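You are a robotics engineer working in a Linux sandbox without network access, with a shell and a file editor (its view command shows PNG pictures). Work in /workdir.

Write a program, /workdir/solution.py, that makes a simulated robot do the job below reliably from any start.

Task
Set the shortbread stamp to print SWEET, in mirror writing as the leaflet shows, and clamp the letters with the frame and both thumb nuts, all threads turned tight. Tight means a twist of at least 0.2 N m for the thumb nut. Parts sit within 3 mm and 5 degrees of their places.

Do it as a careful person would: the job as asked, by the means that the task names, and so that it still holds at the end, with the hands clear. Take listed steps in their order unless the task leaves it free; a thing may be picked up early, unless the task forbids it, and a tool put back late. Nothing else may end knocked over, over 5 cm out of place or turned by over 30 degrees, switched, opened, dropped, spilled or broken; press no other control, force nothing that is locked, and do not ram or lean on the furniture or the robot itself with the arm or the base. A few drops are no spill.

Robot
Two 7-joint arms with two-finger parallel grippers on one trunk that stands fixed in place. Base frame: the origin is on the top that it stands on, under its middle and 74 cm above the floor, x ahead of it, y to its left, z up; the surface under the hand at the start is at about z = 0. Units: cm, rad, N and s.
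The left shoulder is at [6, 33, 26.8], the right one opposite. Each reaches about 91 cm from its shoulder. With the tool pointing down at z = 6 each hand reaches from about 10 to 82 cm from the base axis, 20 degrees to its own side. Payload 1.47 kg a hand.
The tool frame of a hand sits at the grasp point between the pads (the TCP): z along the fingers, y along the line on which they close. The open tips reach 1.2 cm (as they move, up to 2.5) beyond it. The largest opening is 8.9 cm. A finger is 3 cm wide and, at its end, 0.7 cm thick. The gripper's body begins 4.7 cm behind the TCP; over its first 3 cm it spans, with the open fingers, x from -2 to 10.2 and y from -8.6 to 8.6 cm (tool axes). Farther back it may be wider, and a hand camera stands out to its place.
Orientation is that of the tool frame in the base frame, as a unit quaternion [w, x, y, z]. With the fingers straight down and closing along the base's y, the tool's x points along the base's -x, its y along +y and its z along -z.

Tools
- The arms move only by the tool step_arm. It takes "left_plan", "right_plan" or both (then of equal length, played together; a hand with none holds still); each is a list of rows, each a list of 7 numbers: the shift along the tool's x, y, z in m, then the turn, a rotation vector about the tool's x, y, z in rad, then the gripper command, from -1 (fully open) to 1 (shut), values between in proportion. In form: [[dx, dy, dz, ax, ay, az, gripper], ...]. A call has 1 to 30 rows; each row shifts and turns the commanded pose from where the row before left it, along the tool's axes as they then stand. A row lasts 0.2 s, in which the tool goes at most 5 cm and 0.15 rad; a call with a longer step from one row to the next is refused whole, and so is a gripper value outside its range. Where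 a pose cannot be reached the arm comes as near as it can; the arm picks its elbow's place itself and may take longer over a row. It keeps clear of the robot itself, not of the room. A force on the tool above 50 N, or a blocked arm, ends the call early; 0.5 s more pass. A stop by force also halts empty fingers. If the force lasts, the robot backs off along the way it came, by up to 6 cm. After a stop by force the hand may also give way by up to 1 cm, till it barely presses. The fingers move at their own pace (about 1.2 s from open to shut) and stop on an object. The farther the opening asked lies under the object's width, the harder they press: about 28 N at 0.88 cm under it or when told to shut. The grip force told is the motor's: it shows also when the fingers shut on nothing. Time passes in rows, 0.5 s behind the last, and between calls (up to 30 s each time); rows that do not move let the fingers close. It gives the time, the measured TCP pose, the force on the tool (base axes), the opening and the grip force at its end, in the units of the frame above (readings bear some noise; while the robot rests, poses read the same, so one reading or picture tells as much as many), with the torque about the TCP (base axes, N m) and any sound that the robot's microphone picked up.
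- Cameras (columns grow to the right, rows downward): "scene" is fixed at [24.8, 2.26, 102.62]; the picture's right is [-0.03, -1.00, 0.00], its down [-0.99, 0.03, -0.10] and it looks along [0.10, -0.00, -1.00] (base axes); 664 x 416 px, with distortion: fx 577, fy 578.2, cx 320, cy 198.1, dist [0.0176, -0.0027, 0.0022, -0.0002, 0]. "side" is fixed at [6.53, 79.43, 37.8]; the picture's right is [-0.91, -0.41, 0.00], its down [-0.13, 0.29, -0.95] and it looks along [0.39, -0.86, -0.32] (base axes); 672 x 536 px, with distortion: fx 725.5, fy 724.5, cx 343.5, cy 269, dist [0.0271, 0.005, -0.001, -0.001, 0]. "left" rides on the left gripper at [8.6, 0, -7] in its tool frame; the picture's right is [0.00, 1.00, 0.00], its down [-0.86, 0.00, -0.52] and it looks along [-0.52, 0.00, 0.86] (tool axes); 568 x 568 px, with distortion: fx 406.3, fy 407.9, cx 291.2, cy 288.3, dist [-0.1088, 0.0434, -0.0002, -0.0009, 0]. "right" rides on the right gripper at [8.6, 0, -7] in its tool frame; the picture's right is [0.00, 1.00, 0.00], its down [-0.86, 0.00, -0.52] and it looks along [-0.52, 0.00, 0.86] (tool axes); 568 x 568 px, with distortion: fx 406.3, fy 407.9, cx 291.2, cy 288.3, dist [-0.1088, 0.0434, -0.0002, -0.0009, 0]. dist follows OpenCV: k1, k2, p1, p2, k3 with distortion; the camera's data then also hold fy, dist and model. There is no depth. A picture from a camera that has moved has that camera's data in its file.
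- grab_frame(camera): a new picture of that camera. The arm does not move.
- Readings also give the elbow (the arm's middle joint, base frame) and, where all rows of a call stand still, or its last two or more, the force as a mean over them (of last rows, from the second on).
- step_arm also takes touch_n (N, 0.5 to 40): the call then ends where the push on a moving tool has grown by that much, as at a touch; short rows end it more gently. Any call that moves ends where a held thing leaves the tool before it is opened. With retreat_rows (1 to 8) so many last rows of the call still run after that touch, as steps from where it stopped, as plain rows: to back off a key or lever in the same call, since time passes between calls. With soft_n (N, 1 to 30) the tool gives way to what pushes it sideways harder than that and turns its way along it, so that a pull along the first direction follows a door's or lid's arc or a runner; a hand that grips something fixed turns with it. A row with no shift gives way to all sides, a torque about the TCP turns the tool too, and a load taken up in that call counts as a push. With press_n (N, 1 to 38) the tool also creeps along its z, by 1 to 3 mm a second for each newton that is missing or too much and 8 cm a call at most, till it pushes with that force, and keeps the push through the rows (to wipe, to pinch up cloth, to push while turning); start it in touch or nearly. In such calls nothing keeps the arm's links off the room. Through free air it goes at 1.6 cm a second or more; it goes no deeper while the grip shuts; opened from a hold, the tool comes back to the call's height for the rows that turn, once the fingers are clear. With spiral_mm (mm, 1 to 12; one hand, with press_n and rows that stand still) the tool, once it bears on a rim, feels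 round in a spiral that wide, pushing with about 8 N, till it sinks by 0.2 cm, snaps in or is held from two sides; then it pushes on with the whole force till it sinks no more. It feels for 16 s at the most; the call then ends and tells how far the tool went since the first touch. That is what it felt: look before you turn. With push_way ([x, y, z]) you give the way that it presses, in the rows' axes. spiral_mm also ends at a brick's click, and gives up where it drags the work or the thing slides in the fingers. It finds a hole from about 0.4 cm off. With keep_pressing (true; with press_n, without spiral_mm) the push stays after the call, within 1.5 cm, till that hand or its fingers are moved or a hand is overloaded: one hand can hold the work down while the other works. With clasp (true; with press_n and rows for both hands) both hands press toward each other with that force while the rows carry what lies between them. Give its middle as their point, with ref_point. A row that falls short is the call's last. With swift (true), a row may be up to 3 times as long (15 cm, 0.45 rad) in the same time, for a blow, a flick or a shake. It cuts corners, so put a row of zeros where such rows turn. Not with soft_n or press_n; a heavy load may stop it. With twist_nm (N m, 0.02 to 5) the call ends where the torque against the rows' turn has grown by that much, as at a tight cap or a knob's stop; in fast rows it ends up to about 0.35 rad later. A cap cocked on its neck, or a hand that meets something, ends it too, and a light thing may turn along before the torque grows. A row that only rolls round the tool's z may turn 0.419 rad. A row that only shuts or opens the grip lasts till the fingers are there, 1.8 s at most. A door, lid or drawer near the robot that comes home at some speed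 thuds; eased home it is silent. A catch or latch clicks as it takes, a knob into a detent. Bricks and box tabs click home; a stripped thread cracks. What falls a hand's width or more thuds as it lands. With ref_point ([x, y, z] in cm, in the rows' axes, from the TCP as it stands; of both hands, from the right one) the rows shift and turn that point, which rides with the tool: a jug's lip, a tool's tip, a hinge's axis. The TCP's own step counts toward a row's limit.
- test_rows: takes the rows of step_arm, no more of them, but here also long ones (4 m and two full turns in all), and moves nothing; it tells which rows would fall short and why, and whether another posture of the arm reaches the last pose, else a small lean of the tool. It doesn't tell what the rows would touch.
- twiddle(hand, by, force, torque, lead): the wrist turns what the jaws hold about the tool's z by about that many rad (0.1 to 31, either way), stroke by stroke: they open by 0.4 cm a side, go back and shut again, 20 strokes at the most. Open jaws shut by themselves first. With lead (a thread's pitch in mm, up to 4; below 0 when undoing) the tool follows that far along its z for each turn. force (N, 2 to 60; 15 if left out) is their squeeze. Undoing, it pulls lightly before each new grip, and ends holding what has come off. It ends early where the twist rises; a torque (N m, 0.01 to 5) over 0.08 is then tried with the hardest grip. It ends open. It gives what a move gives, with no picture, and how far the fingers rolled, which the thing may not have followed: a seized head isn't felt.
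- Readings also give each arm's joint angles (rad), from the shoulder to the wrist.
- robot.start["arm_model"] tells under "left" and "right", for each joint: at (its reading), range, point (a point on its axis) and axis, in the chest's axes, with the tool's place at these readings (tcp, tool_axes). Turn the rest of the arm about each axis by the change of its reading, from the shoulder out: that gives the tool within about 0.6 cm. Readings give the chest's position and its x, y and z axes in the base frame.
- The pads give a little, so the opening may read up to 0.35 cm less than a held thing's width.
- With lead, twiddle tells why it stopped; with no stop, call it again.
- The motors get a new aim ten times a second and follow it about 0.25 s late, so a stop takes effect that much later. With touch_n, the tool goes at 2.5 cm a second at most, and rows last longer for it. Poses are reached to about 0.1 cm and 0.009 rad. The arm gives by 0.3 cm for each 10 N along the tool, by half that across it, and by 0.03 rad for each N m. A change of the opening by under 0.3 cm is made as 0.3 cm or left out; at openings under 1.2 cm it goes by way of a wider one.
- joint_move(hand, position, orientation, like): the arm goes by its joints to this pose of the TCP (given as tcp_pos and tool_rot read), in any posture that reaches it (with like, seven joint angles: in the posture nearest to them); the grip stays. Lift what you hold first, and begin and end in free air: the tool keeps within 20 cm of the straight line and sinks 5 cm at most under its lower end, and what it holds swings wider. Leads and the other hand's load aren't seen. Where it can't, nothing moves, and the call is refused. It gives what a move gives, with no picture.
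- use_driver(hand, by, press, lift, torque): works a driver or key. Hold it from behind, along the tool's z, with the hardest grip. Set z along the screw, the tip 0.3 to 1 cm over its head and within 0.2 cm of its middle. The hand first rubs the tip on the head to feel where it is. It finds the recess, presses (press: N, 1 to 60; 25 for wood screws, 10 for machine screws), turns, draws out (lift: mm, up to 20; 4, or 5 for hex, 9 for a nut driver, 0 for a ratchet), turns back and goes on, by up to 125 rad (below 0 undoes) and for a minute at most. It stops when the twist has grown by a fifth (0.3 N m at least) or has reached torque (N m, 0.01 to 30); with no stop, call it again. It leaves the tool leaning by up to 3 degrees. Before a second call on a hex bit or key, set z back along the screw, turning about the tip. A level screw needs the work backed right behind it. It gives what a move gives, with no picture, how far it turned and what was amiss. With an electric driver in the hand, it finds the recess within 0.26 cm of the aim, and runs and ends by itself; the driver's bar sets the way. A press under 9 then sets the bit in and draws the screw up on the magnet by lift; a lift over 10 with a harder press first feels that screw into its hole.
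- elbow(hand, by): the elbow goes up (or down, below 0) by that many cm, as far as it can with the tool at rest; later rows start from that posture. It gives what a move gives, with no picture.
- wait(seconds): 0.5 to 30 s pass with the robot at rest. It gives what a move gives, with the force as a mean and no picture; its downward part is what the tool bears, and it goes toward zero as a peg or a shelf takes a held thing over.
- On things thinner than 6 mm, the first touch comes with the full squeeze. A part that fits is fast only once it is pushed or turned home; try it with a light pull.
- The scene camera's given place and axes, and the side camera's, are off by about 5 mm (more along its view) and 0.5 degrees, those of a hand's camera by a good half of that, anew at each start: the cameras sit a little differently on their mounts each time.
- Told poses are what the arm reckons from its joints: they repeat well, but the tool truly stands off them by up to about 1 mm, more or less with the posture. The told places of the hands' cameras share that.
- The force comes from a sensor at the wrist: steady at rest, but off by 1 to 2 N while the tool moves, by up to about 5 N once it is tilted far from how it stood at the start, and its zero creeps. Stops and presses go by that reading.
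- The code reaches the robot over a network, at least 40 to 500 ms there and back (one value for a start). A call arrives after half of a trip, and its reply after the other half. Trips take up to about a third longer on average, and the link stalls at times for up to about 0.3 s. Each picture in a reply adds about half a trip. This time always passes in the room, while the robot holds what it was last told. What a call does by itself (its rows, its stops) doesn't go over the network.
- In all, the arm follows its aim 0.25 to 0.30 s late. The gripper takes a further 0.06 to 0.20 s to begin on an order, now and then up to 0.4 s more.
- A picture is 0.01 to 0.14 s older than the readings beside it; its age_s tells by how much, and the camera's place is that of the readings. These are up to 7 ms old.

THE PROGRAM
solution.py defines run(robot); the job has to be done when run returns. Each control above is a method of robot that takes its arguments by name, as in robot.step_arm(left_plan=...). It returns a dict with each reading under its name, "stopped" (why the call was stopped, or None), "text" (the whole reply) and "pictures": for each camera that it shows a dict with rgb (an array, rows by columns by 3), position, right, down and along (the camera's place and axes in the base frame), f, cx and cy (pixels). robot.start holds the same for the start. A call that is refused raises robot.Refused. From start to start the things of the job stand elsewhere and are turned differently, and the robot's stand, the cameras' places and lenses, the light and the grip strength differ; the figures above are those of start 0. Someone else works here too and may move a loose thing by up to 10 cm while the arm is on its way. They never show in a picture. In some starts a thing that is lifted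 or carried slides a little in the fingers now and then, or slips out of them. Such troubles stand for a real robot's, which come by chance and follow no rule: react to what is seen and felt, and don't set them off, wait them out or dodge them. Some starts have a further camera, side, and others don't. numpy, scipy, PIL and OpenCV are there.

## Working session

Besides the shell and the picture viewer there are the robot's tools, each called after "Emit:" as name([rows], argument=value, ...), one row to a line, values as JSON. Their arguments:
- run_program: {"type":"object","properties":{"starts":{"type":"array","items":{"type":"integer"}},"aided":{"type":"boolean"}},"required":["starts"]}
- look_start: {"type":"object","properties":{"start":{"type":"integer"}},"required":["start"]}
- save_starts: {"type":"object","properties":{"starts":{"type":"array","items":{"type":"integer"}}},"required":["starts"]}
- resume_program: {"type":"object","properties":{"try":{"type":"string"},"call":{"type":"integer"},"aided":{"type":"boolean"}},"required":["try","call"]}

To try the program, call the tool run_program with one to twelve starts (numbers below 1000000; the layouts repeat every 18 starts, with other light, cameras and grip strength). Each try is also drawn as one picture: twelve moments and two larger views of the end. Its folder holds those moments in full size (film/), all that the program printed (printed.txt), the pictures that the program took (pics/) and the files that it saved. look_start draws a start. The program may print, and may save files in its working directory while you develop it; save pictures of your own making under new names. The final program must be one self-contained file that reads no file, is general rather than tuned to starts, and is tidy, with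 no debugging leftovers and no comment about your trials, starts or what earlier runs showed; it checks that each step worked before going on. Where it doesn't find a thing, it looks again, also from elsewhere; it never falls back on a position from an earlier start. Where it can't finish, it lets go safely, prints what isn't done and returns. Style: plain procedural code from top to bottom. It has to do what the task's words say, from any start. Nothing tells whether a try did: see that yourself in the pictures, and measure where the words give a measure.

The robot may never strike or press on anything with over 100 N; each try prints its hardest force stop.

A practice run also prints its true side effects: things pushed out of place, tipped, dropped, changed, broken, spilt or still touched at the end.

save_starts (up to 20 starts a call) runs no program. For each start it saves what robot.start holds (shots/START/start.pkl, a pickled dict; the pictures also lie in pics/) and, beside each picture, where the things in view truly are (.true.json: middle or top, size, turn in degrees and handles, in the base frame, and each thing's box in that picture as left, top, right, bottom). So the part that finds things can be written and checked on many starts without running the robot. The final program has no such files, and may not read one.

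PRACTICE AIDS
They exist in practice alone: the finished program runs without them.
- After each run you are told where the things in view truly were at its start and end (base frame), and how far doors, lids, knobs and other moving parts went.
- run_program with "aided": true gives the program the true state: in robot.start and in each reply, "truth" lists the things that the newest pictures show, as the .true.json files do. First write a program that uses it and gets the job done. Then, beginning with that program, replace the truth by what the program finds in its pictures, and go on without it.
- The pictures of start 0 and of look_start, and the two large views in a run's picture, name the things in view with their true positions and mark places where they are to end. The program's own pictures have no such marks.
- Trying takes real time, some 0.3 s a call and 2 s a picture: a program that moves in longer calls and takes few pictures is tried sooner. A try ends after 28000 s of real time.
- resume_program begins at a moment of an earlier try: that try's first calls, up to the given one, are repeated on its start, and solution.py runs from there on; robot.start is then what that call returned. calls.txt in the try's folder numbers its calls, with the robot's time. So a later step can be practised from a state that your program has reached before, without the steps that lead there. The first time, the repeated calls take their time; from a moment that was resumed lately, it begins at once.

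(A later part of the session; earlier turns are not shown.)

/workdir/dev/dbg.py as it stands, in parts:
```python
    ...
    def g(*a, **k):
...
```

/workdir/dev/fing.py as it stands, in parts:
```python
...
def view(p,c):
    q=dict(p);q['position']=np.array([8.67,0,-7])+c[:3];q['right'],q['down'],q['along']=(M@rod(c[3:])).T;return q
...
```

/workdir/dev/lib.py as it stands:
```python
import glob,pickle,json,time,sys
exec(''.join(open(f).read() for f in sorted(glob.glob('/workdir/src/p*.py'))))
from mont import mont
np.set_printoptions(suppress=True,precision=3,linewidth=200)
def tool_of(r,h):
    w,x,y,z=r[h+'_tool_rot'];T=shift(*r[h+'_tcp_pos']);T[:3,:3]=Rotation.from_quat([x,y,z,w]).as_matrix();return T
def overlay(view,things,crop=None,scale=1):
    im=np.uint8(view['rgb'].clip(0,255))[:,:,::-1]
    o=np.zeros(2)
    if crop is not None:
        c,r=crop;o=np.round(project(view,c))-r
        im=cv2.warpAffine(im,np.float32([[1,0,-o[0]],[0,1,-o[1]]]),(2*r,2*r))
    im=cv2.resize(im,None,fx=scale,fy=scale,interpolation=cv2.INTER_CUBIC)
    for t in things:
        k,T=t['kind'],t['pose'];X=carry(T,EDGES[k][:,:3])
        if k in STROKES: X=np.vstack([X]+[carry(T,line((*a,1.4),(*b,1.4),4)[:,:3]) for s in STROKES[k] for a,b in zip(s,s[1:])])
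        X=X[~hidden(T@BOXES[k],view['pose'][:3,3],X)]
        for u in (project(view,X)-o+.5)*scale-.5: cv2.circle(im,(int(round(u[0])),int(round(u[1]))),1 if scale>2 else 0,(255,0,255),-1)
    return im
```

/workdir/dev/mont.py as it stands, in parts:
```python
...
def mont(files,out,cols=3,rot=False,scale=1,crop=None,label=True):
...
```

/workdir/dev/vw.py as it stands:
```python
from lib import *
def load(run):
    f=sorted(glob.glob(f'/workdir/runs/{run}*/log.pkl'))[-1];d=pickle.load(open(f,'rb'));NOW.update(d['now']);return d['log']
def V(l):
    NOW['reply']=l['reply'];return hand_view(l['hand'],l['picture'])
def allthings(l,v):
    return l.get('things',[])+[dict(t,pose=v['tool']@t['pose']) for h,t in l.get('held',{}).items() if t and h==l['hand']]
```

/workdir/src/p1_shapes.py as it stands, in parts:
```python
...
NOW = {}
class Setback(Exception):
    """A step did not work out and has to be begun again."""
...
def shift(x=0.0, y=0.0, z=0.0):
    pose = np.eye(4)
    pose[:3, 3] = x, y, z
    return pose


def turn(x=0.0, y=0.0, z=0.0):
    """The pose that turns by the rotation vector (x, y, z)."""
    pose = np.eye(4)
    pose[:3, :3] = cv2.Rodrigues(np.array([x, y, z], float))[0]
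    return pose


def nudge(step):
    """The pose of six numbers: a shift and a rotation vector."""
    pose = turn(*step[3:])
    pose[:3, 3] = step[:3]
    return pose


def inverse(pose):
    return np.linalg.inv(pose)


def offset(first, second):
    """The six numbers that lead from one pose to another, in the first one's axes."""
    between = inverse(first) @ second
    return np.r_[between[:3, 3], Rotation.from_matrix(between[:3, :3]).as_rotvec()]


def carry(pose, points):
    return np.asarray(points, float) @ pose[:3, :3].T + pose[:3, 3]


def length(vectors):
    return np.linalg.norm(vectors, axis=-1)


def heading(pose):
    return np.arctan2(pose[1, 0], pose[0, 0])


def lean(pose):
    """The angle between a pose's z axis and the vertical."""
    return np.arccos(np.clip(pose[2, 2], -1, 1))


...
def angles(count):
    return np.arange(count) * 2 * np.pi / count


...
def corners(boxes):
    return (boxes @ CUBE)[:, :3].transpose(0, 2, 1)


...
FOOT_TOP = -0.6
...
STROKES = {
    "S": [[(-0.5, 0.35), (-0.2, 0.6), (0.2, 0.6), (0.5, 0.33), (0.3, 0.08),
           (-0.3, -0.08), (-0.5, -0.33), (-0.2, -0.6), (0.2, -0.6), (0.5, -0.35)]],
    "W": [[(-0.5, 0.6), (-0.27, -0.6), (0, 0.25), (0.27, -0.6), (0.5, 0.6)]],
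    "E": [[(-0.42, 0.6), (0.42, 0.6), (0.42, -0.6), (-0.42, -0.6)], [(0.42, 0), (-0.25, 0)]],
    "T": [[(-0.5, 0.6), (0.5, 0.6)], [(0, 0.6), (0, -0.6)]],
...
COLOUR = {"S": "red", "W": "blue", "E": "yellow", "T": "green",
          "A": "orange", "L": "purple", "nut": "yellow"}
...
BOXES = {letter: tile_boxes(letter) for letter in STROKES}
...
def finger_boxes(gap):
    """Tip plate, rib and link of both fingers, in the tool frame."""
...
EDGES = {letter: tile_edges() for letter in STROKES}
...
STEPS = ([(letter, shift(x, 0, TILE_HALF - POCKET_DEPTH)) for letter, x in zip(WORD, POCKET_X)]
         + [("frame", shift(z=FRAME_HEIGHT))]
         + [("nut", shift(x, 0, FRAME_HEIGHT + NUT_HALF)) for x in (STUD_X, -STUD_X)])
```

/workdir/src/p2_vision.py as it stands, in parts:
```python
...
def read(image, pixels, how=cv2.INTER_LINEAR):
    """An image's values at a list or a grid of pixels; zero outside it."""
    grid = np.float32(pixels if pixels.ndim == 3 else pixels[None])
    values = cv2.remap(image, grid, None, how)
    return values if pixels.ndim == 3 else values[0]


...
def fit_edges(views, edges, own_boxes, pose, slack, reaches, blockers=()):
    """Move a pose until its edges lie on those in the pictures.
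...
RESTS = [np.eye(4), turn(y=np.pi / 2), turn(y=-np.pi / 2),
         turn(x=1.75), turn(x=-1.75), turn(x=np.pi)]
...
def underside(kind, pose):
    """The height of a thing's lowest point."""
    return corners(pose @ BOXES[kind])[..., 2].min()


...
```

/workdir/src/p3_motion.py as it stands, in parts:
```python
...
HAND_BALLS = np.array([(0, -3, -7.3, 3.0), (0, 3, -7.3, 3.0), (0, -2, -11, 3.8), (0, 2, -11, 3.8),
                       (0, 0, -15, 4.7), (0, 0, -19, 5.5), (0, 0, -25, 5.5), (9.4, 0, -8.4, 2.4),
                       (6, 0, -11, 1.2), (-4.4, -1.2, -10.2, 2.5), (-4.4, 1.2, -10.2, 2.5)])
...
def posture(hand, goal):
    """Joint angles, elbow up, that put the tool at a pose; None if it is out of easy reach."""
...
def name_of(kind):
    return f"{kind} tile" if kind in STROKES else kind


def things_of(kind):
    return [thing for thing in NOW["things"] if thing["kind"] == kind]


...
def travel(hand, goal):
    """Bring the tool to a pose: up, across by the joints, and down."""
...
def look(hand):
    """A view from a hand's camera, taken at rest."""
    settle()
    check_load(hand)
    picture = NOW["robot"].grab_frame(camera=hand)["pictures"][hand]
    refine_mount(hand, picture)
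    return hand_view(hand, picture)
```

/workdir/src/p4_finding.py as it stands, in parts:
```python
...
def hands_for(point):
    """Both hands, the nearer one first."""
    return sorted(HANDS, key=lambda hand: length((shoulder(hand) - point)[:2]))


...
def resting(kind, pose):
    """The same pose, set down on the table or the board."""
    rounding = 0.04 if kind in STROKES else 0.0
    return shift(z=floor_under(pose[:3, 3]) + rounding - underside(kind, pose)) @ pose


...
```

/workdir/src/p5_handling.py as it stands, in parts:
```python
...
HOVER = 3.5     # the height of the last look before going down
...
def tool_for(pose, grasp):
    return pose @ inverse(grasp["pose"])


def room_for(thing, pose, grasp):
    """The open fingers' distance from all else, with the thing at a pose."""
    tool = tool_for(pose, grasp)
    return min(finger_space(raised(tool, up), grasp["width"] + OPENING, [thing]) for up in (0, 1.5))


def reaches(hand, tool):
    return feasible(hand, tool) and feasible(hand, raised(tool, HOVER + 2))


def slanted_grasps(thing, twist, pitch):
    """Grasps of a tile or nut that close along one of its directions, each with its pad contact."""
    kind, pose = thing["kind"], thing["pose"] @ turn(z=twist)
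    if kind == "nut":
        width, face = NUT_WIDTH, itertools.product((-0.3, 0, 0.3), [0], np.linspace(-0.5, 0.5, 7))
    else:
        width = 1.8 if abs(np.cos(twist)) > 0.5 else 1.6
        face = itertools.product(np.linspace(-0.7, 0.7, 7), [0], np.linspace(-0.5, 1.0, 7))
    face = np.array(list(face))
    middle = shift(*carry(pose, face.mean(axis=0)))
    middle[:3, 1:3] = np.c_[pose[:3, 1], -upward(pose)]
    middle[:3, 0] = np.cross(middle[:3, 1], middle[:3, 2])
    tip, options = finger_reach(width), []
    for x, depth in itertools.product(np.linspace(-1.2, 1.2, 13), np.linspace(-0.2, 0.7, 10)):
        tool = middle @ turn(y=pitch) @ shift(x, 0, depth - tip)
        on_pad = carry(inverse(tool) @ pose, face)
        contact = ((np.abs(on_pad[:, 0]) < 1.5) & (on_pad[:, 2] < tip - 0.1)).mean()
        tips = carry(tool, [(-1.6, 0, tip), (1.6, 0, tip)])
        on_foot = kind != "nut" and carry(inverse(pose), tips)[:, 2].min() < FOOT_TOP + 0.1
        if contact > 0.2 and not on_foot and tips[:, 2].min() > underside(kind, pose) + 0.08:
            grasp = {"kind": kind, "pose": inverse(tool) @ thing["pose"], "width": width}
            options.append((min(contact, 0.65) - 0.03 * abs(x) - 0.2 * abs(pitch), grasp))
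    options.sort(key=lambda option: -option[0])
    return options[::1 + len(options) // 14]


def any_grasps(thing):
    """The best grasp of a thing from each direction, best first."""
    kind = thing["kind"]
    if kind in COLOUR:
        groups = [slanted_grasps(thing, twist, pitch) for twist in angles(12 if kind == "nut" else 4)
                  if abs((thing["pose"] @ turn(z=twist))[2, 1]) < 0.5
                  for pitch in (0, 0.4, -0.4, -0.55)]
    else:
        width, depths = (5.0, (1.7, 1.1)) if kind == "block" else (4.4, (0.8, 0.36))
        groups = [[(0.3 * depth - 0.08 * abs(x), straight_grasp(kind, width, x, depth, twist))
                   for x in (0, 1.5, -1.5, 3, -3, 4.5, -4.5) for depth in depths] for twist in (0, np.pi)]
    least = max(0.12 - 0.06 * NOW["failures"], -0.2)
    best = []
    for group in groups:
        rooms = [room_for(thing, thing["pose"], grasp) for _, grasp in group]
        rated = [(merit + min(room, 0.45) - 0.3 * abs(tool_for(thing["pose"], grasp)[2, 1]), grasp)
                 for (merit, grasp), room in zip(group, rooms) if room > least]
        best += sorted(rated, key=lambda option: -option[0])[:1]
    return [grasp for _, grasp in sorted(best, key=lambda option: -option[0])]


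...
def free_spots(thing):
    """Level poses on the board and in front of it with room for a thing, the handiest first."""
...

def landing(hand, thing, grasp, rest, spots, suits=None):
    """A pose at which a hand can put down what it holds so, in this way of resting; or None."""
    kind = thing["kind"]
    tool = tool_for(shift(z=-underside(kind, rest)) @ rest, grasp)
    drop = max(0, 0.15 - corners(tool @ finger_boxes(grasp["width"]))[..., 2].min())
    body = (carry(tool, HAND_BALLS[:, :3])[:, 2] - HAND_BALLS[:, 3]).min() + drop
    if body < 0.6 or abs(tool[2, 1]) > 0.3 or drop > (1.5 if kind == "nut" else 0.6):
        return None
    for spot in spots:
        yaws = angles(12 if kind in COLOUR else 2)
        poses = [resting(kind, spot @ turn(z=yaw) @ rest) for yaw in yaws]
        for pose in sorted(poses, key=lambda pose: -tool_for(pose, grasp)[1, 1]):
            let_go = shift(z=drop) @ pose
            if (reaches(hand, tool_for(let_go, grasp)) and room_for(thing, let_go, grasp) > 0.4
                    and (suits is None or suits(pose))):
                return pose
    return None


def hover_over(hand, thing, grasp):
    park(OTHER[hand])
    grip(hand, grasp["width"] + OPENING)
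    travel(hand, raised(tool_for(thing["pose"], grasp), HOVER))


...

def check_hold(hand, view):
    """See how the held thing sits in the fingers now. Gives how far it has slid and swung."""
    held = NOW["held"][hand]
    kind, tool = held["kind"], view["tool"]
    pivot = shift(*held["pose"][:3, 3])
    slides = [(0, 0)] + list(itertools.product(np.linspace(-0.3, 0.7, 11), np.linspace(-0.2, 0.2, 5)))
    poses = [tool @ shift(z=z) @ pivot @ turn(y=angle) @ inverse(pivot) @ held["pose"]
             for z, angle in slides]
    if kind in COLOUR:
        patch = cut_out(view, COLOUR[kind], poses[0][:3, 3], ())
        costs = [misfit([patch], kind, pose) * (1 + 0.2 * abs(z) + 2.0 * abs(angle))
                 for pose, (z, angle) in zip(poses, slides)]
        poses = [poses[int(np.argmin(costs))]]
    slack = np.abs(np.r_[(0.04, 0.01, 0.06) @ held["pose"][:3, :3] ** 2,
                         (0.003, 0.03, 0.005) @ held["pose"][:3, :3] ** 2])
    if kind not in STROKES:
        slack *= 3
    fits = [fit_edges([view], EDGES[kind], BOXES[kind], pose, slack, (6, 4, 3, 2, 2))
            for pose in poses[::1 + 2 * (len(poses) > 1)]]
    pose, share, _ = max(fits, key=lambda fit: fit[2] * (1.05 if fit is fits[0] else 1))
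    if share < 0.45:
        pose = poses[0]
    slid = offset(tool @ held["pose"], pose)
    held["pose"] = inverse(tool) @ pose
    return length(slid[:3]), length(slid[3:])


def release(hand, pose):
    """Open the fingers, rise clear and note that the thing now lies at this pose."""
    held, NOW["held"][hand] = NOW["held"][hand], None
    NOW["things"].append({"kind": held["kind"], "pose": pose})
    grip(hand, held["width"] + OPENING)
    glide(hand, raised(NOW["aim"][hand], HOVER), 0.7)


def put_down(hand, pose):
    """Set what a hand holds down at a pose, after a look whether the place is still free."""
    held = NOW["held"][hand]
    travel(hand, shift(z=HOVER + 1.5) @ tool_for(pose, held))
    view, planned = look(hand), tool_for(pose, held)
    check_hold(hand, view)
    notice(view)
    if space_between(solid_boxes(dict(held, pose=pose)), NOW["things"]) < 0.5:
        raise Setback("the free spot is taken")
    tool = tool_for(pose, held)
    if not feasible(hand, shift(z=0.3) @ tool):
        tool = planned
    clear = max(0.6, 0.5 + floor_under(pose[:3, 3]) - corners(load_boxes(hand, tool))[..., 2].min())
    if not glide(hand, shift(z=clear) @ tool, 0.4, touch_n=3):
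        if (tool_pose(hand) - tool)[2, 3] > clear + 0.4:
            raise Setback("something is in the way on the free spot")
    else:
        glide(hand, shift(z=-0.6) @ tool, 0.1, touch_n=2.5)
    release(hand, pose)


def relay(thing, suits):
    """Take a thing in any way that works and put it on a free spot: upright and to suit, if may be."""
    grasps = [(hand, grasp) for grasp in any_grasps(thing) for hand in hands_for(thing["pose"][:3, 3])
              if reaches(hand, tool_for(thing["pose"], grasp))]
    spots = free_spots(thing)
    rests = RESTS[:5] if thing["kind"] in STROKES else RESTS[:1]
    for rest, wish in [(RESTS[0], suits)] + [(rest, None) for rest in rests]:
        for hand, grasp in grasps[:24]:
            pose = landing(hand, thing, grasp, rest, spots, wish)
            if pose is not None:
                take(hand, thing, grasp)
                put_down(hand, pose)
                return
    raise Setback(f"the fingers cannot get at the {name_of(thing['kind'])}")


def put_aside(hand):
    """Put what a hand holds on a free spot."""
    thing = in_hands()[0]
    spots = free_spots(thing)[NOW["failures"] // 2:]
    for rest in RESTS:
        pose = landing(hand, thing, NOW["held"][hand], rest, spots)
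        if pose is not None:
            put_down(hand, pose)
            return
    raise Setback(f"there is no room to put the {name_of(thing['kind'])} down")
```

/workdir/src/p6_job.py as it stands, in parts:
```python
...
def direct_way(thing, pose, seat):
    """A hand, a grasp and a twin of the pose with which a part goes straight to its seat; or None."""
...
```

Emit:
run_program(starts=[6], aided=true)

```text
start 6: the program ran to its end; ended at 2358 s after 1348 calls; force stops 0; side effects: none; picture: runs/013_start6/film.png
truly, at the start (base frame, cm): stamp block middle [42.8, 10.2, 2.8], turned -89.0 degrees; red letter tile middle [35.9, 22.9, 1.4], turned 176.0 degrees; blue letter tile middle [31.0, 16.3, 1.4], turned 109.0 degrees; yellow letter tile middle [35.9, 33.8, 1.4], turned -56.0 degrees; yellow letter tile middle [48.6, 52.5, 1.4], turned 129.0 degrees; green letter tile middle [30.3, 23.9, 1.4], turned 40.0 degrees; letter frame middle [50.3, -11.2, 2.3], turned -89.0 degrees; thumb nut middle [49.6, 10.3, 1.4], turned 94.0 degrees; thumb nut middle [38.2, -15.2, 1.4], turned -131.0 degrees; stamp leaflet middle [63.4, 10.5, 13.3], turned -89.0 degrees; teal work board middle [45.8, 10.3, 1.0], turned -89.0 degrees; orange letter tile middle [40.9, 39.2, 2.2], turned -89.0 degrees; purple letter tile middle [49.5, 33.8, 2.2], turned 1.0 degrees
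truly, at the end (base frame, cm): stamp block middle [42.8, 10.2, 2.8], turned -89.0 degrees; red letter tile middle [42.9, 6.3, 3.8], turned -89.0 degrees; blue letter tile middle [42.8, 8.2, 3.8], turned -90.0 degrees; yellow letter tile middle [34.1, 4.0, 1.1], turned -89.0 degrees; yellow letter tile middle [48.6, 52.5, 1.4], turned 129.0 degrees; green letter tile middle [30.3, 23.9, 1.4], turned 40.0 degrees; letter frame middle [50.3, -11.2, 2.3], turned -89.0 degrees; thumb nut middle [49.6, 10.3, 1.4], turned 94.0 degrees; thumb nut middle [38.2, -15.2, 1.4], turned -131.0 degrees; orange letter tile middle [40.9, 39.2, 2.2], turned -89.0 degrees; purple letter tile middle [49.5, 33.8, 2.2], turned 1.0 degrees
Looking again: the E tile slipped out of the fingers.
Looking again: the E tile slipped out of the fingers.
Looking again: the E tile does not go into its seat.
Looking again: the E tile slipped out of the fingers.
Looking again: the E tile slipped out of the fingers.
Looking again: the E tile does not go into its seat.
Looking again: the E tile slipped out of the fingers.
Looking again: the E tile does not go into its seat.
Not done: E tile, E tile, T tile, frame, nut, nut.
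```

```bash
cd /workdir; cut -c1-260 runs/013_start6/trace.txt | head -90; tail -1 runs/013_start6/trace.txt
```

```text
42.5 survey #4 block [ 42.7 10.2 3.2 -89.3 0.3] 0.00; frame [ 50.2 -11.2 2.6 -89.2 0.7] 0.00; T [30.1 23.8 1.4 39.3 0. ] 0.05; E [ 35.8 33.7 1.4 -58.2 0. ] 0.11; S [35.9 23.3 2.2 -5.2 0. ] 0.06; E [ 48.6 52.5 1.4 128.3 0. ] 0.08; L [49.4 33.7 2.2 -1.7 0. ] 0.0
70.4 inspect_plate #6 block [ 42.77  10.22   3.1  -89.31   0.27]
76.2 find #8 S [35.9 22.9 1.4 -4.6 0. ] 0.13 True 
89.7 sight #9 [-0.03  0.02 -0.   -0.    0.    0.67]
96.8 take left S gap 1.79 26.4 [-0.8   0.    2.38] q7 0.236
102.9 check_hold #10 [ 0.01 -0.   -0.34 -0.    0.45  0.01]
102.9 track #10 True [-0.02  0.03 -0.04  0.    0.    0.02]
109.8 feel_in True [-0.02  0.05  0.03  0.17 -0.04  0.06]
125.3 track #12 True [ 0.01 -0.02  0.02 -0.   -0.    0.01]
125.3 track #12 True [ 0.   -0.01 -0.02 -0.    0.   -0.03]
125.3 find #12 S [42.8 6.3 3.9 90.2 0.6] 0.09 False [-0.    0.    0.16]
134.0 find #14 W [ 31. 16.3 1.4 109. 0. ] 0.08 True 
143.4 sight #15 [-0.01 -0.   -0.    0.   -0.    0.  ]
150.8 take left W gap 1.79 27.4 [-0.8   0.    2.38] q7 -0.644
158.2 check_hold #16 [ 0.02 -0.   -0.07 -0.   -0.71  0.01]
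158.2 track #16 True [ 0.   -0.02  0.01 -0.   -0.    0.02]
165.0 feel_in True [-0.06  0.02 -0.    0.08  0.02  0.2 ]
179.6 track #18 True [ 0.01  0.03 -0.01 -0.   -0.   -0.03]
179.6 track #18 True [-0.   -0.03  0.01 -0.    0.    0.  ]
179.6 find #18 W [ 42.8 8.2 3.9 -89.3 0.5] 0.15 False [-0.   -0.04  0.13]
193.4 find #20 E [ 35.9 33.8 1.4 -56.6 0. ] 0.09 True 
202.4 sight #21 [-0.05 -0.01  0.   -0.   -0.    0.5 ]
209.9 take left E gap 1.79 26.4 [-0.8   0.    2.38] q7 2.126
211.1    > ['line_up'] joint_move stopped (left hand): the held thing left the tool
212.5 SETBACK insert/line_up the E tile slipped out of the fingers
258.6 survey #26 block [ 42.8 10.2 3.2 -89.3 1.8] 0.00; frame [ 50.1 -11.2 2.5 -89.2 1.9] 0.00; E [ 48.6 52.4 1.4 129.1 0. ] 0.04; L [49.5 33.7 2.2 -0.1 0. ] 0.05; A [ 40.8 39.1 2.2 -89.2 0. ] 0.08; E [ 38. 27. 1.8 8.9 100.3] 0.03; T [30.1 23.8 1.4 40.5 0. ] 0
279.0 inspect_plate #28 block [ 42.77  10.21   3.18 -89.32   0.29]
284.2 find #30 E [ 38. 27. 1.9 9.1 100.3] 0.03 True 
294.8 sight #31 [-0.04  0.   -0.    0.   -0.85 -0.15]
302.0 take left E gap 1.6 25.7 [1.05 0.   1.98] q7 -1.248
307.5 check_hold #32 [ -0.     0.31   0.04 -10.76   0.04   0.01]
316.4 put_down left [ 33.65  14.1    1.07 -89.36 100.27]
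323.9 find #34 E [ 33.6 14.1 1.1 -89.1 100.3] 0.03 True 
332.5 sight #35 [-0.02  0.01 -0.06  0.    0.18  0.03]
340.0 take left E gap 1.6 27.6 [1.05 0.   1.98] q7 -2.548
342.6 check_hold #36 [ 0.    0.69  0.12 -0.   -0.    0.  ]
351.6 put_down left [ 33.67  12.1    1.07 -89.36 100.27]
360.2 find #38 E [ 33.7 12.1 1.1 90.8 100.3] 0.04 True 
373.0 sight #39 [-0.01  0.02  0.11 -0.   -0.11  0.02]
379.9 take left E gap 1.6 28.1 [-1.05 -0.    1.98] q7 0.628
387.8 check_hold #40 [-0.    0.01 -0.    0.49 -0.02 -0.01]
396.1 put_down left [ 33.67  12.1    1.07 -89.36 100.27]
403.8 find #42 E [ 33.7 12.1 1.1 -89.1 100.3] 0.02 True 
412.3 sight #43 [-0.02  0.02  0.09 -0.   -0.64  0.12]
419.5 take left E gap 1.6 27.4 [-1.05  0.    1.98] q7 -2.475
421.8 check_hold #44 [ 0.    0.1  -0.02  1.2   0.02  0.01]
430.4 put_down left [ 33.67  12.1    1.07 -89.36 100.27]
438.9 find #46 E [ 33.8 12.1 1.1 -89.3 100.3] 0.03 True 
448.2 sight #47 [-0.01  0.01  0.05  0.   -0.37  0.07]
455.4 take left E gap 1.6 23.5 [-1.05  0.    1.98] q7 -2.471
457.7 check_hold #48 [-0.   -0.   -0.    0.26 -0.   -0.  ]
466.2 put_down left [ 33.67  12.1    1.07 -89.36 100.27]
474.7 find #50 E [ 33.7 12.1 1.1 91. 100.3] 0.02 True 
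487.2 sight #51 [ 0.01  0.   -0.02 -0.    0.55  0.1 ]
494.4 take left E gap 1.6 27.0 [ 1.05 -0.    1.98] q7 0.66
502.1 check_hold #52 [-0.    0.69  0.12 -0.   -0.    0.  ]
511.1 put_down left [ 33.67  12.1    1.07 -89.36 100.27]
519.1 find #54 E [ 33.7 12.1 1.1 -88.9 100.3] 0.03 True 
527.8 sight #55 [ 0.02  0.01 -0.03  0.    0.55  0.1 ]
535.0 take left E gap 1.6 24.8 [1.05 0.   1.98] q7 -2.498
537.3 check_hold #56 [ 0.    0.69  0.12  0.   -0.    0.  ]
546.0 put_down left [ 33.67  12.1    1.07 -89.36 100.27]
554.3 find #58 E [ 33.6 12.1 1.1 -88.9 100.3] 0.04 True 
563.8 sight #59 [-0.01 -0.    0.01  0.    0.34  0.06]
571.5 take left E gap 1.6 27.7 [1.05 0.   1.98] q7 -2.51
573.8 check_hold #60 [-0.    0.69  0.12  0.    0.    0.  ]
573.8    > ['put_down'] step_arm stopped in row 6 (left hand): the held thing left the tool
575.6 SETBACK relay/put_down the E tile slipped out of the fingers
611.3 survey #65 block [ 42.7 10.2 3.3 -89.3 0.5] 0.00; frame [ 50.1 -11.2 2.6 -89. 1.8] 0.00; T [30.1 23.8 1.4 41.4 0. ] 0.06; E [ 48.6 52.5 1.4 126.9 0. ] 0.08; L [49.4 33.8 2.2 -0.5 0. ] 0.05; A [ 40.8 39.1 2.2 -90.9 0. ] 0.12; E [ 36.8 12.1 1.8 76.5 100.3]
632.1 inspect_plate #67 block [ 42.74  10.21   3.19 -89.31   0.48]
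651.2 find #69 E [ 36.7 12.1 1.4 -100.5 122.7] 0.03 False 
666.2 sight #70 [ 0.    0.07  0.1  -0.   -0.17  0.11]
673.2 take left E gap 1.6 26.8 [-0.81  0.    1.99] q7 -2.73
677.9 check_hold #71 [-0.    0.08  0.01  1.15 -0.01 -0.  ]
685.9 put_down left [ 33.69  10.1    1.07 -89.36 100.27]
693.5 find #73 E [ 33.9 10.1 1.1 90.9 100.3] 0.03 True 
706.1 sight #74 [-0.02  0.01 -0.07  0.    0.09  0.02]
713.3 take left E gap 1.6 25.4 [ 1.05 -0.    1.98] q7 0.71
721.2 check_hold #75 [ 0.    0.69  0.12  0.   -0.    0.  ]
730.0 put_down left [ 33.69  10.1    1.07 -89.36 100.27]
737.9 find #77 E [ 33.7 10.1 1.1 -89. 100.3] 0.04 True 
746.9 sight #78 [-0.01  0.   -0.02 -0.    0.14  0.03]
753.9 take left E gap 1.6 28.1 [1.05 0.   1.98] q7 -2.454
756.2 check_hold #79 [ 0.    0.65  0.13 -0.2  -0.05 -0.01]
765.0 put_down left [ 33.69  10.1    1.07 -89.36 100.27]
772.9 find #81 E [ 33.8 10.1 1.1 -89.7 100.3] 0.04 True 
781.8 sight #82 [ 0.01  0.   -0.   -0.    0.36  0.06]
788.7 take left E gap 1.6 23.4 [1.05 0.   1.98] q7 -2.473
791.0 check_hold #83 [ 0.    0.69  0.12  0.   -0.   -0.  ]
800.1 put_down left [ 33.69  10.1    1.07 -89.36 100.27]
2357.7 real 2210 cpu 315
```

```bash
cd /workdir && ls runs/013_start6/pics | wc -l; head -c 1500 runs/013_start6/calls.txt; cd dev && cat > v1.py <<'E'
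from vw import *
L=load(sys.argv[1]); ims=[]
for i in map(int,sys.argv[2:]):
    l=L[i]; v=V(l); ts=allthings(l,v)
    h=l['held'][l['hand']]
    c=(v['tool']@h['pose'])[:3,3] if h else carry(v['tool'],(0,0,5))
    ims.append(overlay(v,ts,(c,75),3))
mont(ims,'m1.png',cols=3)
E
python v1.py 013 32 36 40 44 35 10
```

```text
498
1 3.5 s joint_move
2 6.2 s joint_move
3 13.4 s joint_move
4 14.4 s wait
5 14.5 s grab_frame
6 22.2 s joint_move
7 23.2 s wait
8 23.3 s grab_frame
9 25.1 s joint_move
10 26.1 s wait
11 26.2 s grab_frame
12 28.9 s joint_move
13 31.8 s joint_move
14 32.8 s wait
15 32.9 s grab_frame
16 41.4 s joint_move
17 42.5 s wait
18 42.5 s grab_frame
19 64.2 s joint_move
20 66.7 s joint_move
21 67.8 s wait
22 67.8 s grab_frame
23 69.4 s joint_move
24 70.4 s wait
25 70.5 s grab_frame
26 72.4 s joint_move
27 73.5 s wait
28 73.5 s grab_frame
29 75.2 s joint_move
30 76.2 s wait
31 76.3 s grab_frame
32 82.8 s step_arm
33 87.4 s joint_move
34 88.7 s step_arm
35 89.7 s wait
36 89.8 s grab_frame
37 91.0 s step_arm
38 94.0 s step_arm
39 95.2 s step_arm
40 96.8 s step_arm
41 97.9 s step_arm
42 100.9 s joint_move
43 101.9 s step_arm
44 102.9 s wait
45 103.0 s grab_frame
46 104.2 s step_arm
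47 106.2 s step_arm
48 109.8 s step_arm
49 111.0 s step_arm
50 112.8 s step_arm
51 114.7 s step_arm
52 121.0 s joint_move
53 122.0 s wait
54 122.1 s grab_frame
55 124.2 s joint_move
56 125.3 s wait
57 125.3 s grab_frame
58 129.6 s joint_move
59 130.7 s wait
60 130.8 s grab_frame
61 132.9 s joint_move
62 134.0 s wait
63 134.0 s grab_frame
64 137.5 s step_arm
65 141.1 s joint_move
66 142.4 s step_arm
67 143.4 s wait
68 143.5 s grab_frame
69 144.8 s step_arm
70 147.8 s step_arm
71 149.2 s step_arm
72 150.8 s step_arm
73 152.2 s step_arm
74 156.1 s joint_move
75 157.1 s step_arm
76 158.2 s wait
77 158.2 s grab_frame
78 1
```

View /workdir/dev/m1.png

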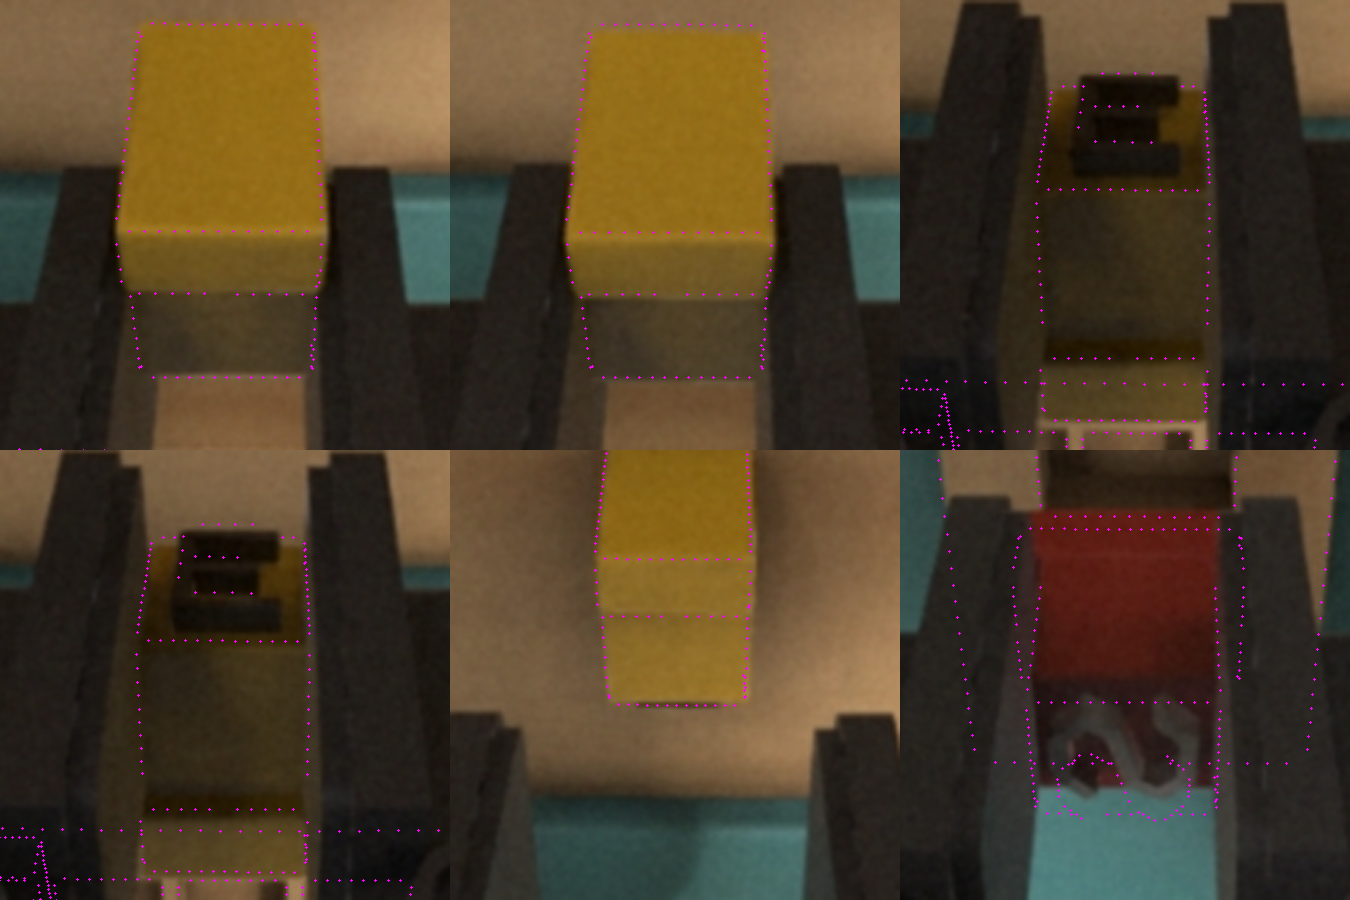

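```bash
cd /workdir/dev && cat > t9.py <<'E'
from vw import *
NAME={'red':'S','blue':'W','yellow':'E','green':'T','orange':'A','purple':'L','thumb':'nut','letter':'frame','stamp':'block'}
def check_hold2(hand, view):
    held = NOW["held"][hand]
    kind, tool = held["kind"], view["tool"]
    pivot = shift(*held["pose"][:3, 3])
    slides = [(0, 0)] + list(itertools.product(np.linspace(-0.3, 0.75, 8), (-0.16, 0, 0.16)))
    slack = np.r_[(0.05, 0.02, 0.15) @ held["pose"][:3, :3] ** 2, (0.005, 0.05, 0.008) @ held["pose"][:3, :3] ** 2]
    rated=[]
    for z,angle in slides:
        pose=tool @ shift(z=z) @ pivot @ turn(y=angle) @ inverse(pivot) @ held["pose"]
        pose,share,good=fit_edges([view], EDGES[kind], BOXES[kind], pose, slack, (6, 4, 3, 2, 2))
        s=offset(tool @ held["pose"], pose)
        rated.append((share-0.04*length(s[:3])-0.3*length(s[3:]),share,good,s))
    rated.sort(key=lambda r:-r[0])
    alt=[r for r in rated if length(r[3]-rated[0][3])>0.12]
    return rated[0],alt[0] if alt else rated[0]
for run in sys.argv[1:]:
  L=load(run)
  for i,l in enumerate(L[:130]):
    h=l.get('held',{}).get(l['hand'])
    if not h: continue
    v=V(l);NOW['held']={k:x and dict(x) for k,x in l['held'].items()}
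    P=v['tool']@h['pose']
    ts=[t for t in l['truth'] if NAME.get(t['name'].split()[0])==h['kind']]
    t=min(ts,key=lambda t:length(t['centre']-P[:3,3]))
    t0=time.time();a,b=check_hold2(l['hand'],v)
    print(i,h['kind'],'true',carry(inverse(P),t['centre']).round(2),round(t['tilt']-np.degrees(lean(P))),'| est',(a[3]*(1,1,1,57,57,57)).round(2),np.round(a[:3],2),'| alt',(b[3][:3]).round(2),np.round(b[0],2),round(time.time()-t0,1))
E
python t9.py 013
```

```text
10 S true [ 0.01  0.   -0.3 ] 0 | est [-0.02 -0.   -0.3  -0.    0.24  0.01] [ 0.94  0.95 37.  ] | alt [-0.02  0.   -0.19] 0.59 0.2
16 W true [-0.07 -0.    0.01] 0 | est [ 0.01  0.   -0.07 -0.01 -0.76  0.03] [ 0.85  0.86 31.  ] | alt [ 0.02 -0.   -0.24] 0.75 0.2
32 E true [-0.03 -0.02 -0.05] 1 | est [-0.01  0.02 -0.01 -1.66  0.1   0.02] [ 0.85  0.86 57.  ] | alt [-0.01 -0.11 -0.02] 0.65 0.2
36 E true [ 0.05 -0.04  0.07] 1 | est [-0.01 -0.02  0.04 -0.92  0.03 -0.01] [ 0.9   0.91 58.  ] | alt [-0.01 -0.11 -0.04] 0.58 0.2
40 E true [-0.01  0.05 -0.03] 0 | est [ 0.    0.11  0.    2.7  -0.01 -0.  ] [ 0.85  0.86 32.  ] | alt [-0.   -0.02 -0.03] 0.66 0.2
44 E true [ 0.04 -0.04 -0.11] 1 | est [ 0.    0.08 -0.01 -3.33  0.04  0.01] [ 0.66  0.68 25.  ] | alt [ 0.   -0.19  0.03] 0.58 0.2
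48 E true [-0.02  0.   -0.03] 0 | est [0.   0.07 0.01 1.93 0.05 0.02] [ 0.86  0.87 33.  ] | alt [-0.   -0.04 -0.03] 0.64 0.2
52 E true [ 0.02 -0.03  0.04] 1 | est [-0.    0.03  0.03 -0.79  0.03  0.01] [ 0.96  0.97 64.  ] | alt [-0.   -0.07 -0.05] 0.64 0.2
56 E true [-0.   -0.01 -0.  ] 1 | est [-0.    0.03  0.07 -1.23  0.04  0.01] [ 0.91  0.92 61.  ] | alt [-0.01 -0.15 -0.06] 0.8 0.2
60 E true [0.06 0.05 0.05] 0 | est [-0.    0.05  0.06 -0.77  0.05  0.01] [ 0.92  0.92 60.  ] | alt [-0.01 -0.04 -0.02] 0.74 0.2
71 E true [ 0.01 -0.11 -0.1 ] 5 | est [ 0.    0.07 -0.15 11.66 -0.04 -0.01] [ 0.81  0.88 29.  ] | alt [0.   0.1  0.02] 0.77 0.2
75 E true [-0.03 -0.02  0.01] 1 | est [-0.01 -0.05  0.01 -0.56  0.04 -0.02] [ 0.9   0.91 59.  ] | alt [-0.01 -0.19 -0.09] 0.82 0.2
79 E true [ 0.02  0.03 -0.  ] 1 | est [-0.01 -0.15 -0.06  2.9   0.05  0.02] [ 0.84  0.86 54.  ] | alt [-0.    0.02  0.06] 0.83 0.2
83 E true [ 0.01 -0.02  0.01] 0 | est [ 0.    0.05  0.07 -1.08 -0.01 -0.  ] [ 0.9  0.9 57. ] | alt [-0.01 -0.13 -0.06] 0.83 0.2
87 E true [0.01 0.01 0.03] 1 | est [-0.   -0.05  0.    0.37  0.04 -0.  ] [ 0.9   0.91 59.  ] | alt [-0.01 -0.06 -0.01] 0.78 0.2
91 E true [0.01 0.04 0.  ] 1 | est [-0.   -0.1  -0.07  2.83  0.04 -0.02] [ 0.83  0.85 55.  ] | alt [0.   0.05 0.04] 0.8 0.2
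95 E true [ 0.03 -0.01  0.04] 1 | est [-0.    0.02  0.08 -1.32  0.01 -0.01] [ 0.83  0.84 54.  ] | alt [-0.01 -0.09 -0.02] 0.71 0.2
99 E true [ 0.04 -0.01  0.  ] 1 | est [-0.    0.03  0.07 -1.55 -0.01 -0.02] [ 0.91  0.92 58.  ] | alt [-0.01 -0.14 -0.06] 0.81 0.2
110 E true [-0.02  0.01  0.01] 1 | est [-0.    0.05  0.05 -1.2   0.03  0.01] [ 0.86  0.87 55.  ] | alt [-0.01 -0.03 -0.02] 0.63 0.2
114 E true [-0.01  0.02 -0.01] 1 | est [-0.    0.08  0.01  2.41  0.04  0.01] [ 0.82  0.84 31.  ] | alt [-0.   -0.   -0.01] 0.68 0.2
118 E true [-0.03  0.03 -0.03] 0 | est [-0.   -0.04  0.    0.53 -0.02 -0.01] [ 0.76  0.76 29.  ] | alt [-0.    0.08 -0.  ] 0.71 0.2
```

```bash
cd /workdir && cat dev/x2.py | head -14; grep -n "resume\|pickle.load" dev/x1.py | head; sed -n 90,400p runs/013_start6/trace.txt | grep -v "find\|sight\|take\|check_hold\|put_down l\|inspect_plate" | cut -c1-200
```

```text
def show(t,r,h='right'):
    NOW['reply']=r
    print(t,r['clock'],r[h+'_tcp_pos'],r[h+'_wrist_force'],r[h+'_ft_torque'],r[h+'_finger_gap'],r[h+'_joint angles'][6],'L',r['left_wrist_force'],r['left_ft_torque'])
def run(robot):
    robot=Spy(robot);s=robot.start
    chest=shift(*s['chest position']); chest[:3,:3]=np.transpose(s['chest axes'])
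    NOW.update(robot=robot,reply=s,arms=s['arm_model'],chest=chest,things=[],held=dict.fromkeys(HANDS),gap=dict(left=3,right=1.4),setbacks=0)
    NOW['aim']={h:tool_pose(h) for h in HANDS};NOW['board']=shift(45.8,10.3,.8)@turn(z=np.radians(-89))
    B=shift(42.6,10.2,3.2)@turn(z=np.radians(-89));NOW['things']=[dict(kind='block',pose=B)]
    tool=B@hand_down(-7.8,0,-1.0,0,-.5)@shift(z=-finger_reach(5))
    print(feasible('left',tool),finger_space(tool,7,NOW['things']))
    grip('left',7);travel('left',raised(tool,4));glide('left',tool,.4,touch_n=4);print(grip('left',4.0))
    g=1-1.4/4.44
974.2 survey #104 block [ 42.7 10.2 3.2 -89.3 1.6] 0.00; frame [ 50.1 -11.2 2.6 -89. 2.2] 0.00; E [ 33.6 10. 1. -89.7 100.3] 0.04; T [30.1 23.8 1.4 40.6 0. ] 0.05; E [ 48.6 52.5 1.4 126.3 0. ] 0.05; L
1142.6    > ['put_down'] joint_move stopped (left hand): the held thing left the tool
1145.9 SETBACK relay/put_down the E tile slipped out of the fingers
1187.2 survey #126 block [ 42.7 10.2 3.2 -89.3 1.2] 0.00; frame [ 50.1 -11.2 2.6 -89.3 1.7] 0.00; E [ 48.6 52.5 1.4 130.4 0. ] 0.06; L [49.5 33.8 2.2 -0.4 0. ] 0.05; A [ 40.8 39.1 2.2 -89.8 0. ] 0.10;
1363.3    > ['put_down'] step_arm stopped in row 10 (left hand): the held thing left the tool
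1366.2 SETBACK relay/put_down the E tile slipped out of the fingers
1405.1 survey #149 block [ 42.7 10.2 3.2 -89.3 1.2] 0.00; frame [ 50.1 -11.2 2.6 -89.3 2.3] 0.00; E [ 48.6 52.4 1.4 129.3 0. ] 0.06; L [49.5 33.7 2.2 -0.9 0. ] 0.05; A [ 40.8 39.1 2.2 -88. 0. ] 0.08; 
1464.2 put_down right [ 33.69  10.1    1.07 -89.36 100.27]
1764.7 survey #188 block [ 42.7 10.2 3.2 -89.3 0.8] 0.00; frame [ 50.1 -11.3 2.6 -89. 1.8] 0.00; T [30.2 23.8 1.4 40. 0. ] 0.06; E [ 48.6 52.5 1.4 127.2 0. ] 0.05; L [49.5 33.8 2.2 1.2 0. ] 0.04; A [ 
1944.5    > ['put_down'] joint_move stopped (left hand): the held thing left the tool
1946.3 SETBACK relay/put_down the E tile slipped out of the fingers
1988.7 survey #210 block [ 42.7 10.2 3.2 -89.3 0.4] 0.00; frame [ 50.1 -11.2 2.6 -89.1 1.8] 0.00; T [30.1 23.8 1.4 40.8 0. ] 0.06; E [ 48.6 52.5 1.4 129.5 0. ] 0.06; L [49.5 33.8 2.2 -0.2 0. ] 0.04; A
2357.7 real 2210 cpu 315
```

```bash
cd /workdir && python - <<'E'
import re
p='src/p5_handling.py';s=open(p).read()
s=s.replace('''def slanted_grasps(thing, twist, pitch):
    """Grasps of a tile or nut that close along one of its directions, each with its pad contact."""
    kind, pose = thing["kind"], thing["pose"] @ turn(z=twist)
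''','''def slanted_grasps(kind, untwisted, twist, pitch):
    """Grasps of a tile or nut that close along one of its directions, each with its merit."""
    pose = untwisted @ turn(z=twist)
''')
s=s.replace('''        on_foot = kind != "nut" and carry(inverse(pose), tips)[:, 2].min() < FOOT_TOP + 0.1''','''        on_foot = width == 1.8 and carry(inverse(pose), tips)[:, 2].min() < FOOT_TOP + 0.1''')
s=s.replace('''"pose": inverse(tool) @ thing["pose"], "width": width}''','''"pose": inverse(tool) @ untwisted, "width": width}''')
s=s.replace('''def any_grasps(thing):
    """The best grasp of a thing from each direction, best first."""''','''def any_grasps(thing, pose):
    """The best grasp from each direction of a thing at this pose, best first."""''')
s=s.replace('''slanted_grasps(thing, twist, pitch) for twist''','''slanted_grasps(kind, pose, twist, pitch) for twist''')
s=s.replace('''if abs((thing["pose"] @ turn(z=twist))[2, 1]) < 0.5''','''if abs((pose @ turn(z=twist))[2, 1]) < 0.5''')
s=s.replace('''rooms = [room_for(thing, thing["pose"], grasp)''','''rooms = [room_for(thing, pose, grasp)''')
s=s.replace('''abs(tool_for(thing["pose"], grasp)[2, 1]), grasp)''','''abs(tool_for(pose, grasp)[2, 1]), grasp)''')
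a=s.index('def landing(');b=s.index('def hover_over')
s=s[:a]+'''def letting_go(pose, grasp):
    """The tool pose for letting go of a thing so that it comes to rest at this pose.

    A hand that would have to lean far sets it on its edge, from where it tips into place.
    """
    tool = tool_for(pose, grasp)
    pitch = np.arctan2(tool[2, 0], -tool[2, 2])
    tool = tool @ turn(y=-np.sign(pitch) * np.clip(abs(pitch) - 0.7, 0, 0.3))
    tipped = tool @ grasp["pose"]
    sink = underside(grasp["kind"], tipped) - underside(grasp["kind"], pose)
    return shift(*(pose - tipped)[:2, 3], -sink) @ tool


def landing(hand, thing, grasp, rest, spots, suits=None):
    """A pose at which a hand can put down what it holds so, in this way of resting; or None."""
    kind = thing["kind"]
    tool = letting_go(shift(z=-underside(kind, rest)) @ rest, grasp)
    drop = max(0, 0.15 - corners(tool @ finger_boxes(grasp["width"]))[..., 2].min())
    body = (carry(tool, HAND_BALLS[:, :3])[:, 2] - HAND_BALLS[:, 3]).min() + drop
    if body < 0.7 or abs(tool[2, 1]) > 0.3 or drop > (1.5 if kind == "nut" else 0.3):
        return None
    for spot in spots:
        yaws = angles(12 if kind in COLOUR else 2)
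        poses = [resting(kind, spot @ turn(z=yaw) @ rest) for yaw in yaws]
        for pose in sorted(poses, key=lambda pose: -tool_for(pose, grasp)[1, 1]):
            tool = shift(z=drop) @ letting_go(pose, grasp)
            if (reaches(hand, tool) and room_for(thing, tool @ grasp["pose"], grasp) > 0.4
                    and (suits is None or suits(pose))):
                return pose
    return None


'''+s[b:]
a=s.index('def check_hold(');b=s.index('def release')
s=s[:a]+'''def check_hold(hand, view):
    """See how the held thing sits in the fingers now. Gives how far it has slid and swung."""
    held = NOW["held"][hand]
    kind, tool = held["kind"], view["tool"]
    pivot, own_axes = shift(*held["pose"][:3, 3]), held["pose"][:3, :3] ** 2
    slack = np.r_[(0.05, 0.02, 0.15) @ own_axes, (0.005, 0.03, 0.008) @ own_axes]
    rated = [(0.4, np.zeros(6))]
    for z, angle in itertools.product(np.linspace(-0.3, 0.75, 8), (-0.16, 0, 0.16)):
        pose = tool @ shift(z=z) @ pivot @ turn(y=angle) @ inverse(pivot) @ held["pose"]
        pose, share, _ = fit_edges([view], EDGES[kind], BOXES[kind], pose,
                                   slack * (1 if kind in STROKES else 2), (6, 4, 3, 2, 2))
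        slid = offset(tool @ held["pose"], pose)
        rated.append((share - 0.1 * length(slid[:3]) - 0.8 * length(slid[3:]), slid))
    slid = max(rated, key=lambda option: option[0])[1]
    held["pose"] = held["pose"] @ nudge(slid)
    return length(slid[:3]), length(slid[3:])


'''+s[b:]
s=s.replace('''    travel(hand, shift(z=HOVER + 1.5) @ tool_for(pose, held))
    view, planned = look(hand), tool_for(pose, held)
''','''    planned = letting_go(pose, held)
    travel(hand, shift(z=HOVER + 1.5) @ planned)
    view = look(hand)
''')
s=s.replace('''    tool = tool_for(pose, held)
    if not feasible''','''    tool = letting_go(pose, held)
    if not feasible''')
a=s.index('def relay(');b=s.index('def put_aside')
s=s[:a]+'''def way_to_rest(thing, pose, rests, spots, suits=None):
    """A hand, a grasp and a landing that bring a thing from this pose to one of these rests."""
    grasps = [(hand, grasp) for grasp in any_grasps(thing, pose) for hand in hands_for(pose[:3, 3])
              if reaches(hand, tool_for(pose, grasp))]
    for rest, (hand, grasp) in itertools.product(rests, grasps[:24]):
        goal = landing(hand, thing, grasp, rest, spots, suits)
        if goal is not None:
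            return hand, grasp, goal
    return None


def relay(thing, suits):
    """Put a thing on a free spot: upright and to suit, else upright, else ready to be stood up."""
    pose, spots, upright = thing["pose"], free_spots(thing), RESTS[:1]
    way = way_to_rest(thing, pose, upright, spots, suits) or way_to_rest(thing, pose, upright, spots)
    if way is None and thing["kind"] in COLOUR:
        way = way_to_rest(thing, pose, RESTS[1:5], spots,
                          lambda lying: way_to_rest(thing, lying, upright, spots))
    if way is None:
        raise Setback(f"the fingers cannot get at the {name_of(thing['kind'])}")
    hand, grasp, goal = way
    take(hand, thing, grasp)
    put_down(hand, goal)


'''+s[b:]
open(p,'w').write(s)
E
cd dev; cat > t10.py <<'E'
from vw import *
L=load('013');l=L[31];NOW['reply']=l['reply'];NOW['things']=l['things'];NOW['failures']=0
E=min(things_of('E'),key=lambda t:t['pose'][2,2]);print(E['pose'])
seat=STEPS[2][1]
def P(p): return np.r_[p[:3, 3], np.degrees([heading(p), lean(p)])].round(1)
def take(h,t,g): T=tool_for(t['pose'],g);print('  take',h,g['width'],g['pose'][:3,3].round(2),'pitch',round(np.arctan2(T[2,0],-T[2,2]),2),end=' ');NOW['g']=g
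def put_down(h,p): T=letting_go(p,NOW['g']);print('put',P(p),'pitch',round(np.arctan2(T[2,0],-T[2,2]),2),'tip',corners(T@finger_boxes(1.7))[...,2].min().round(2),posture(h,T).round(1),end=' ');E['pose']=p
for r in range(1,6):
  for yaw in angles(5):
    E['pose']=resting('E',shift(40,26)@turn(z=yaw)@RESTS[r]);print(r,round(yaw,1),end='')
    for k in range(3):
        t0=time.time()
        try: relay(E,lambda p:direct_way(E,p,seat) is not None)
        except Setback as e: print(e);break
        print(round(time.time()-t0,1))
        if lean(E['pose'])<.1: break
E
python t10.py
```

```text
Still running in the background as job /tmp/bash_jobs.1000/ab3de2806d6a (pid 3495).
```

```bash
kill -- -$(cat /tmp/bash_jobs.1000/ab3de2806d6a/pid); cd /workdir/dev; sed -i 's/range(1,6)/range(1,5)/' t10.py; timeout 300 python -u t10.py
```

```text
[[ 0.987  0.028 -0.155 38.032]
 [ 0.158 -0.176  0.972 27.034]
 [ 0.    -0.984 -0.178  1.874]
 [ 0.     0.     0.     1.   ]]
1 0.0
```

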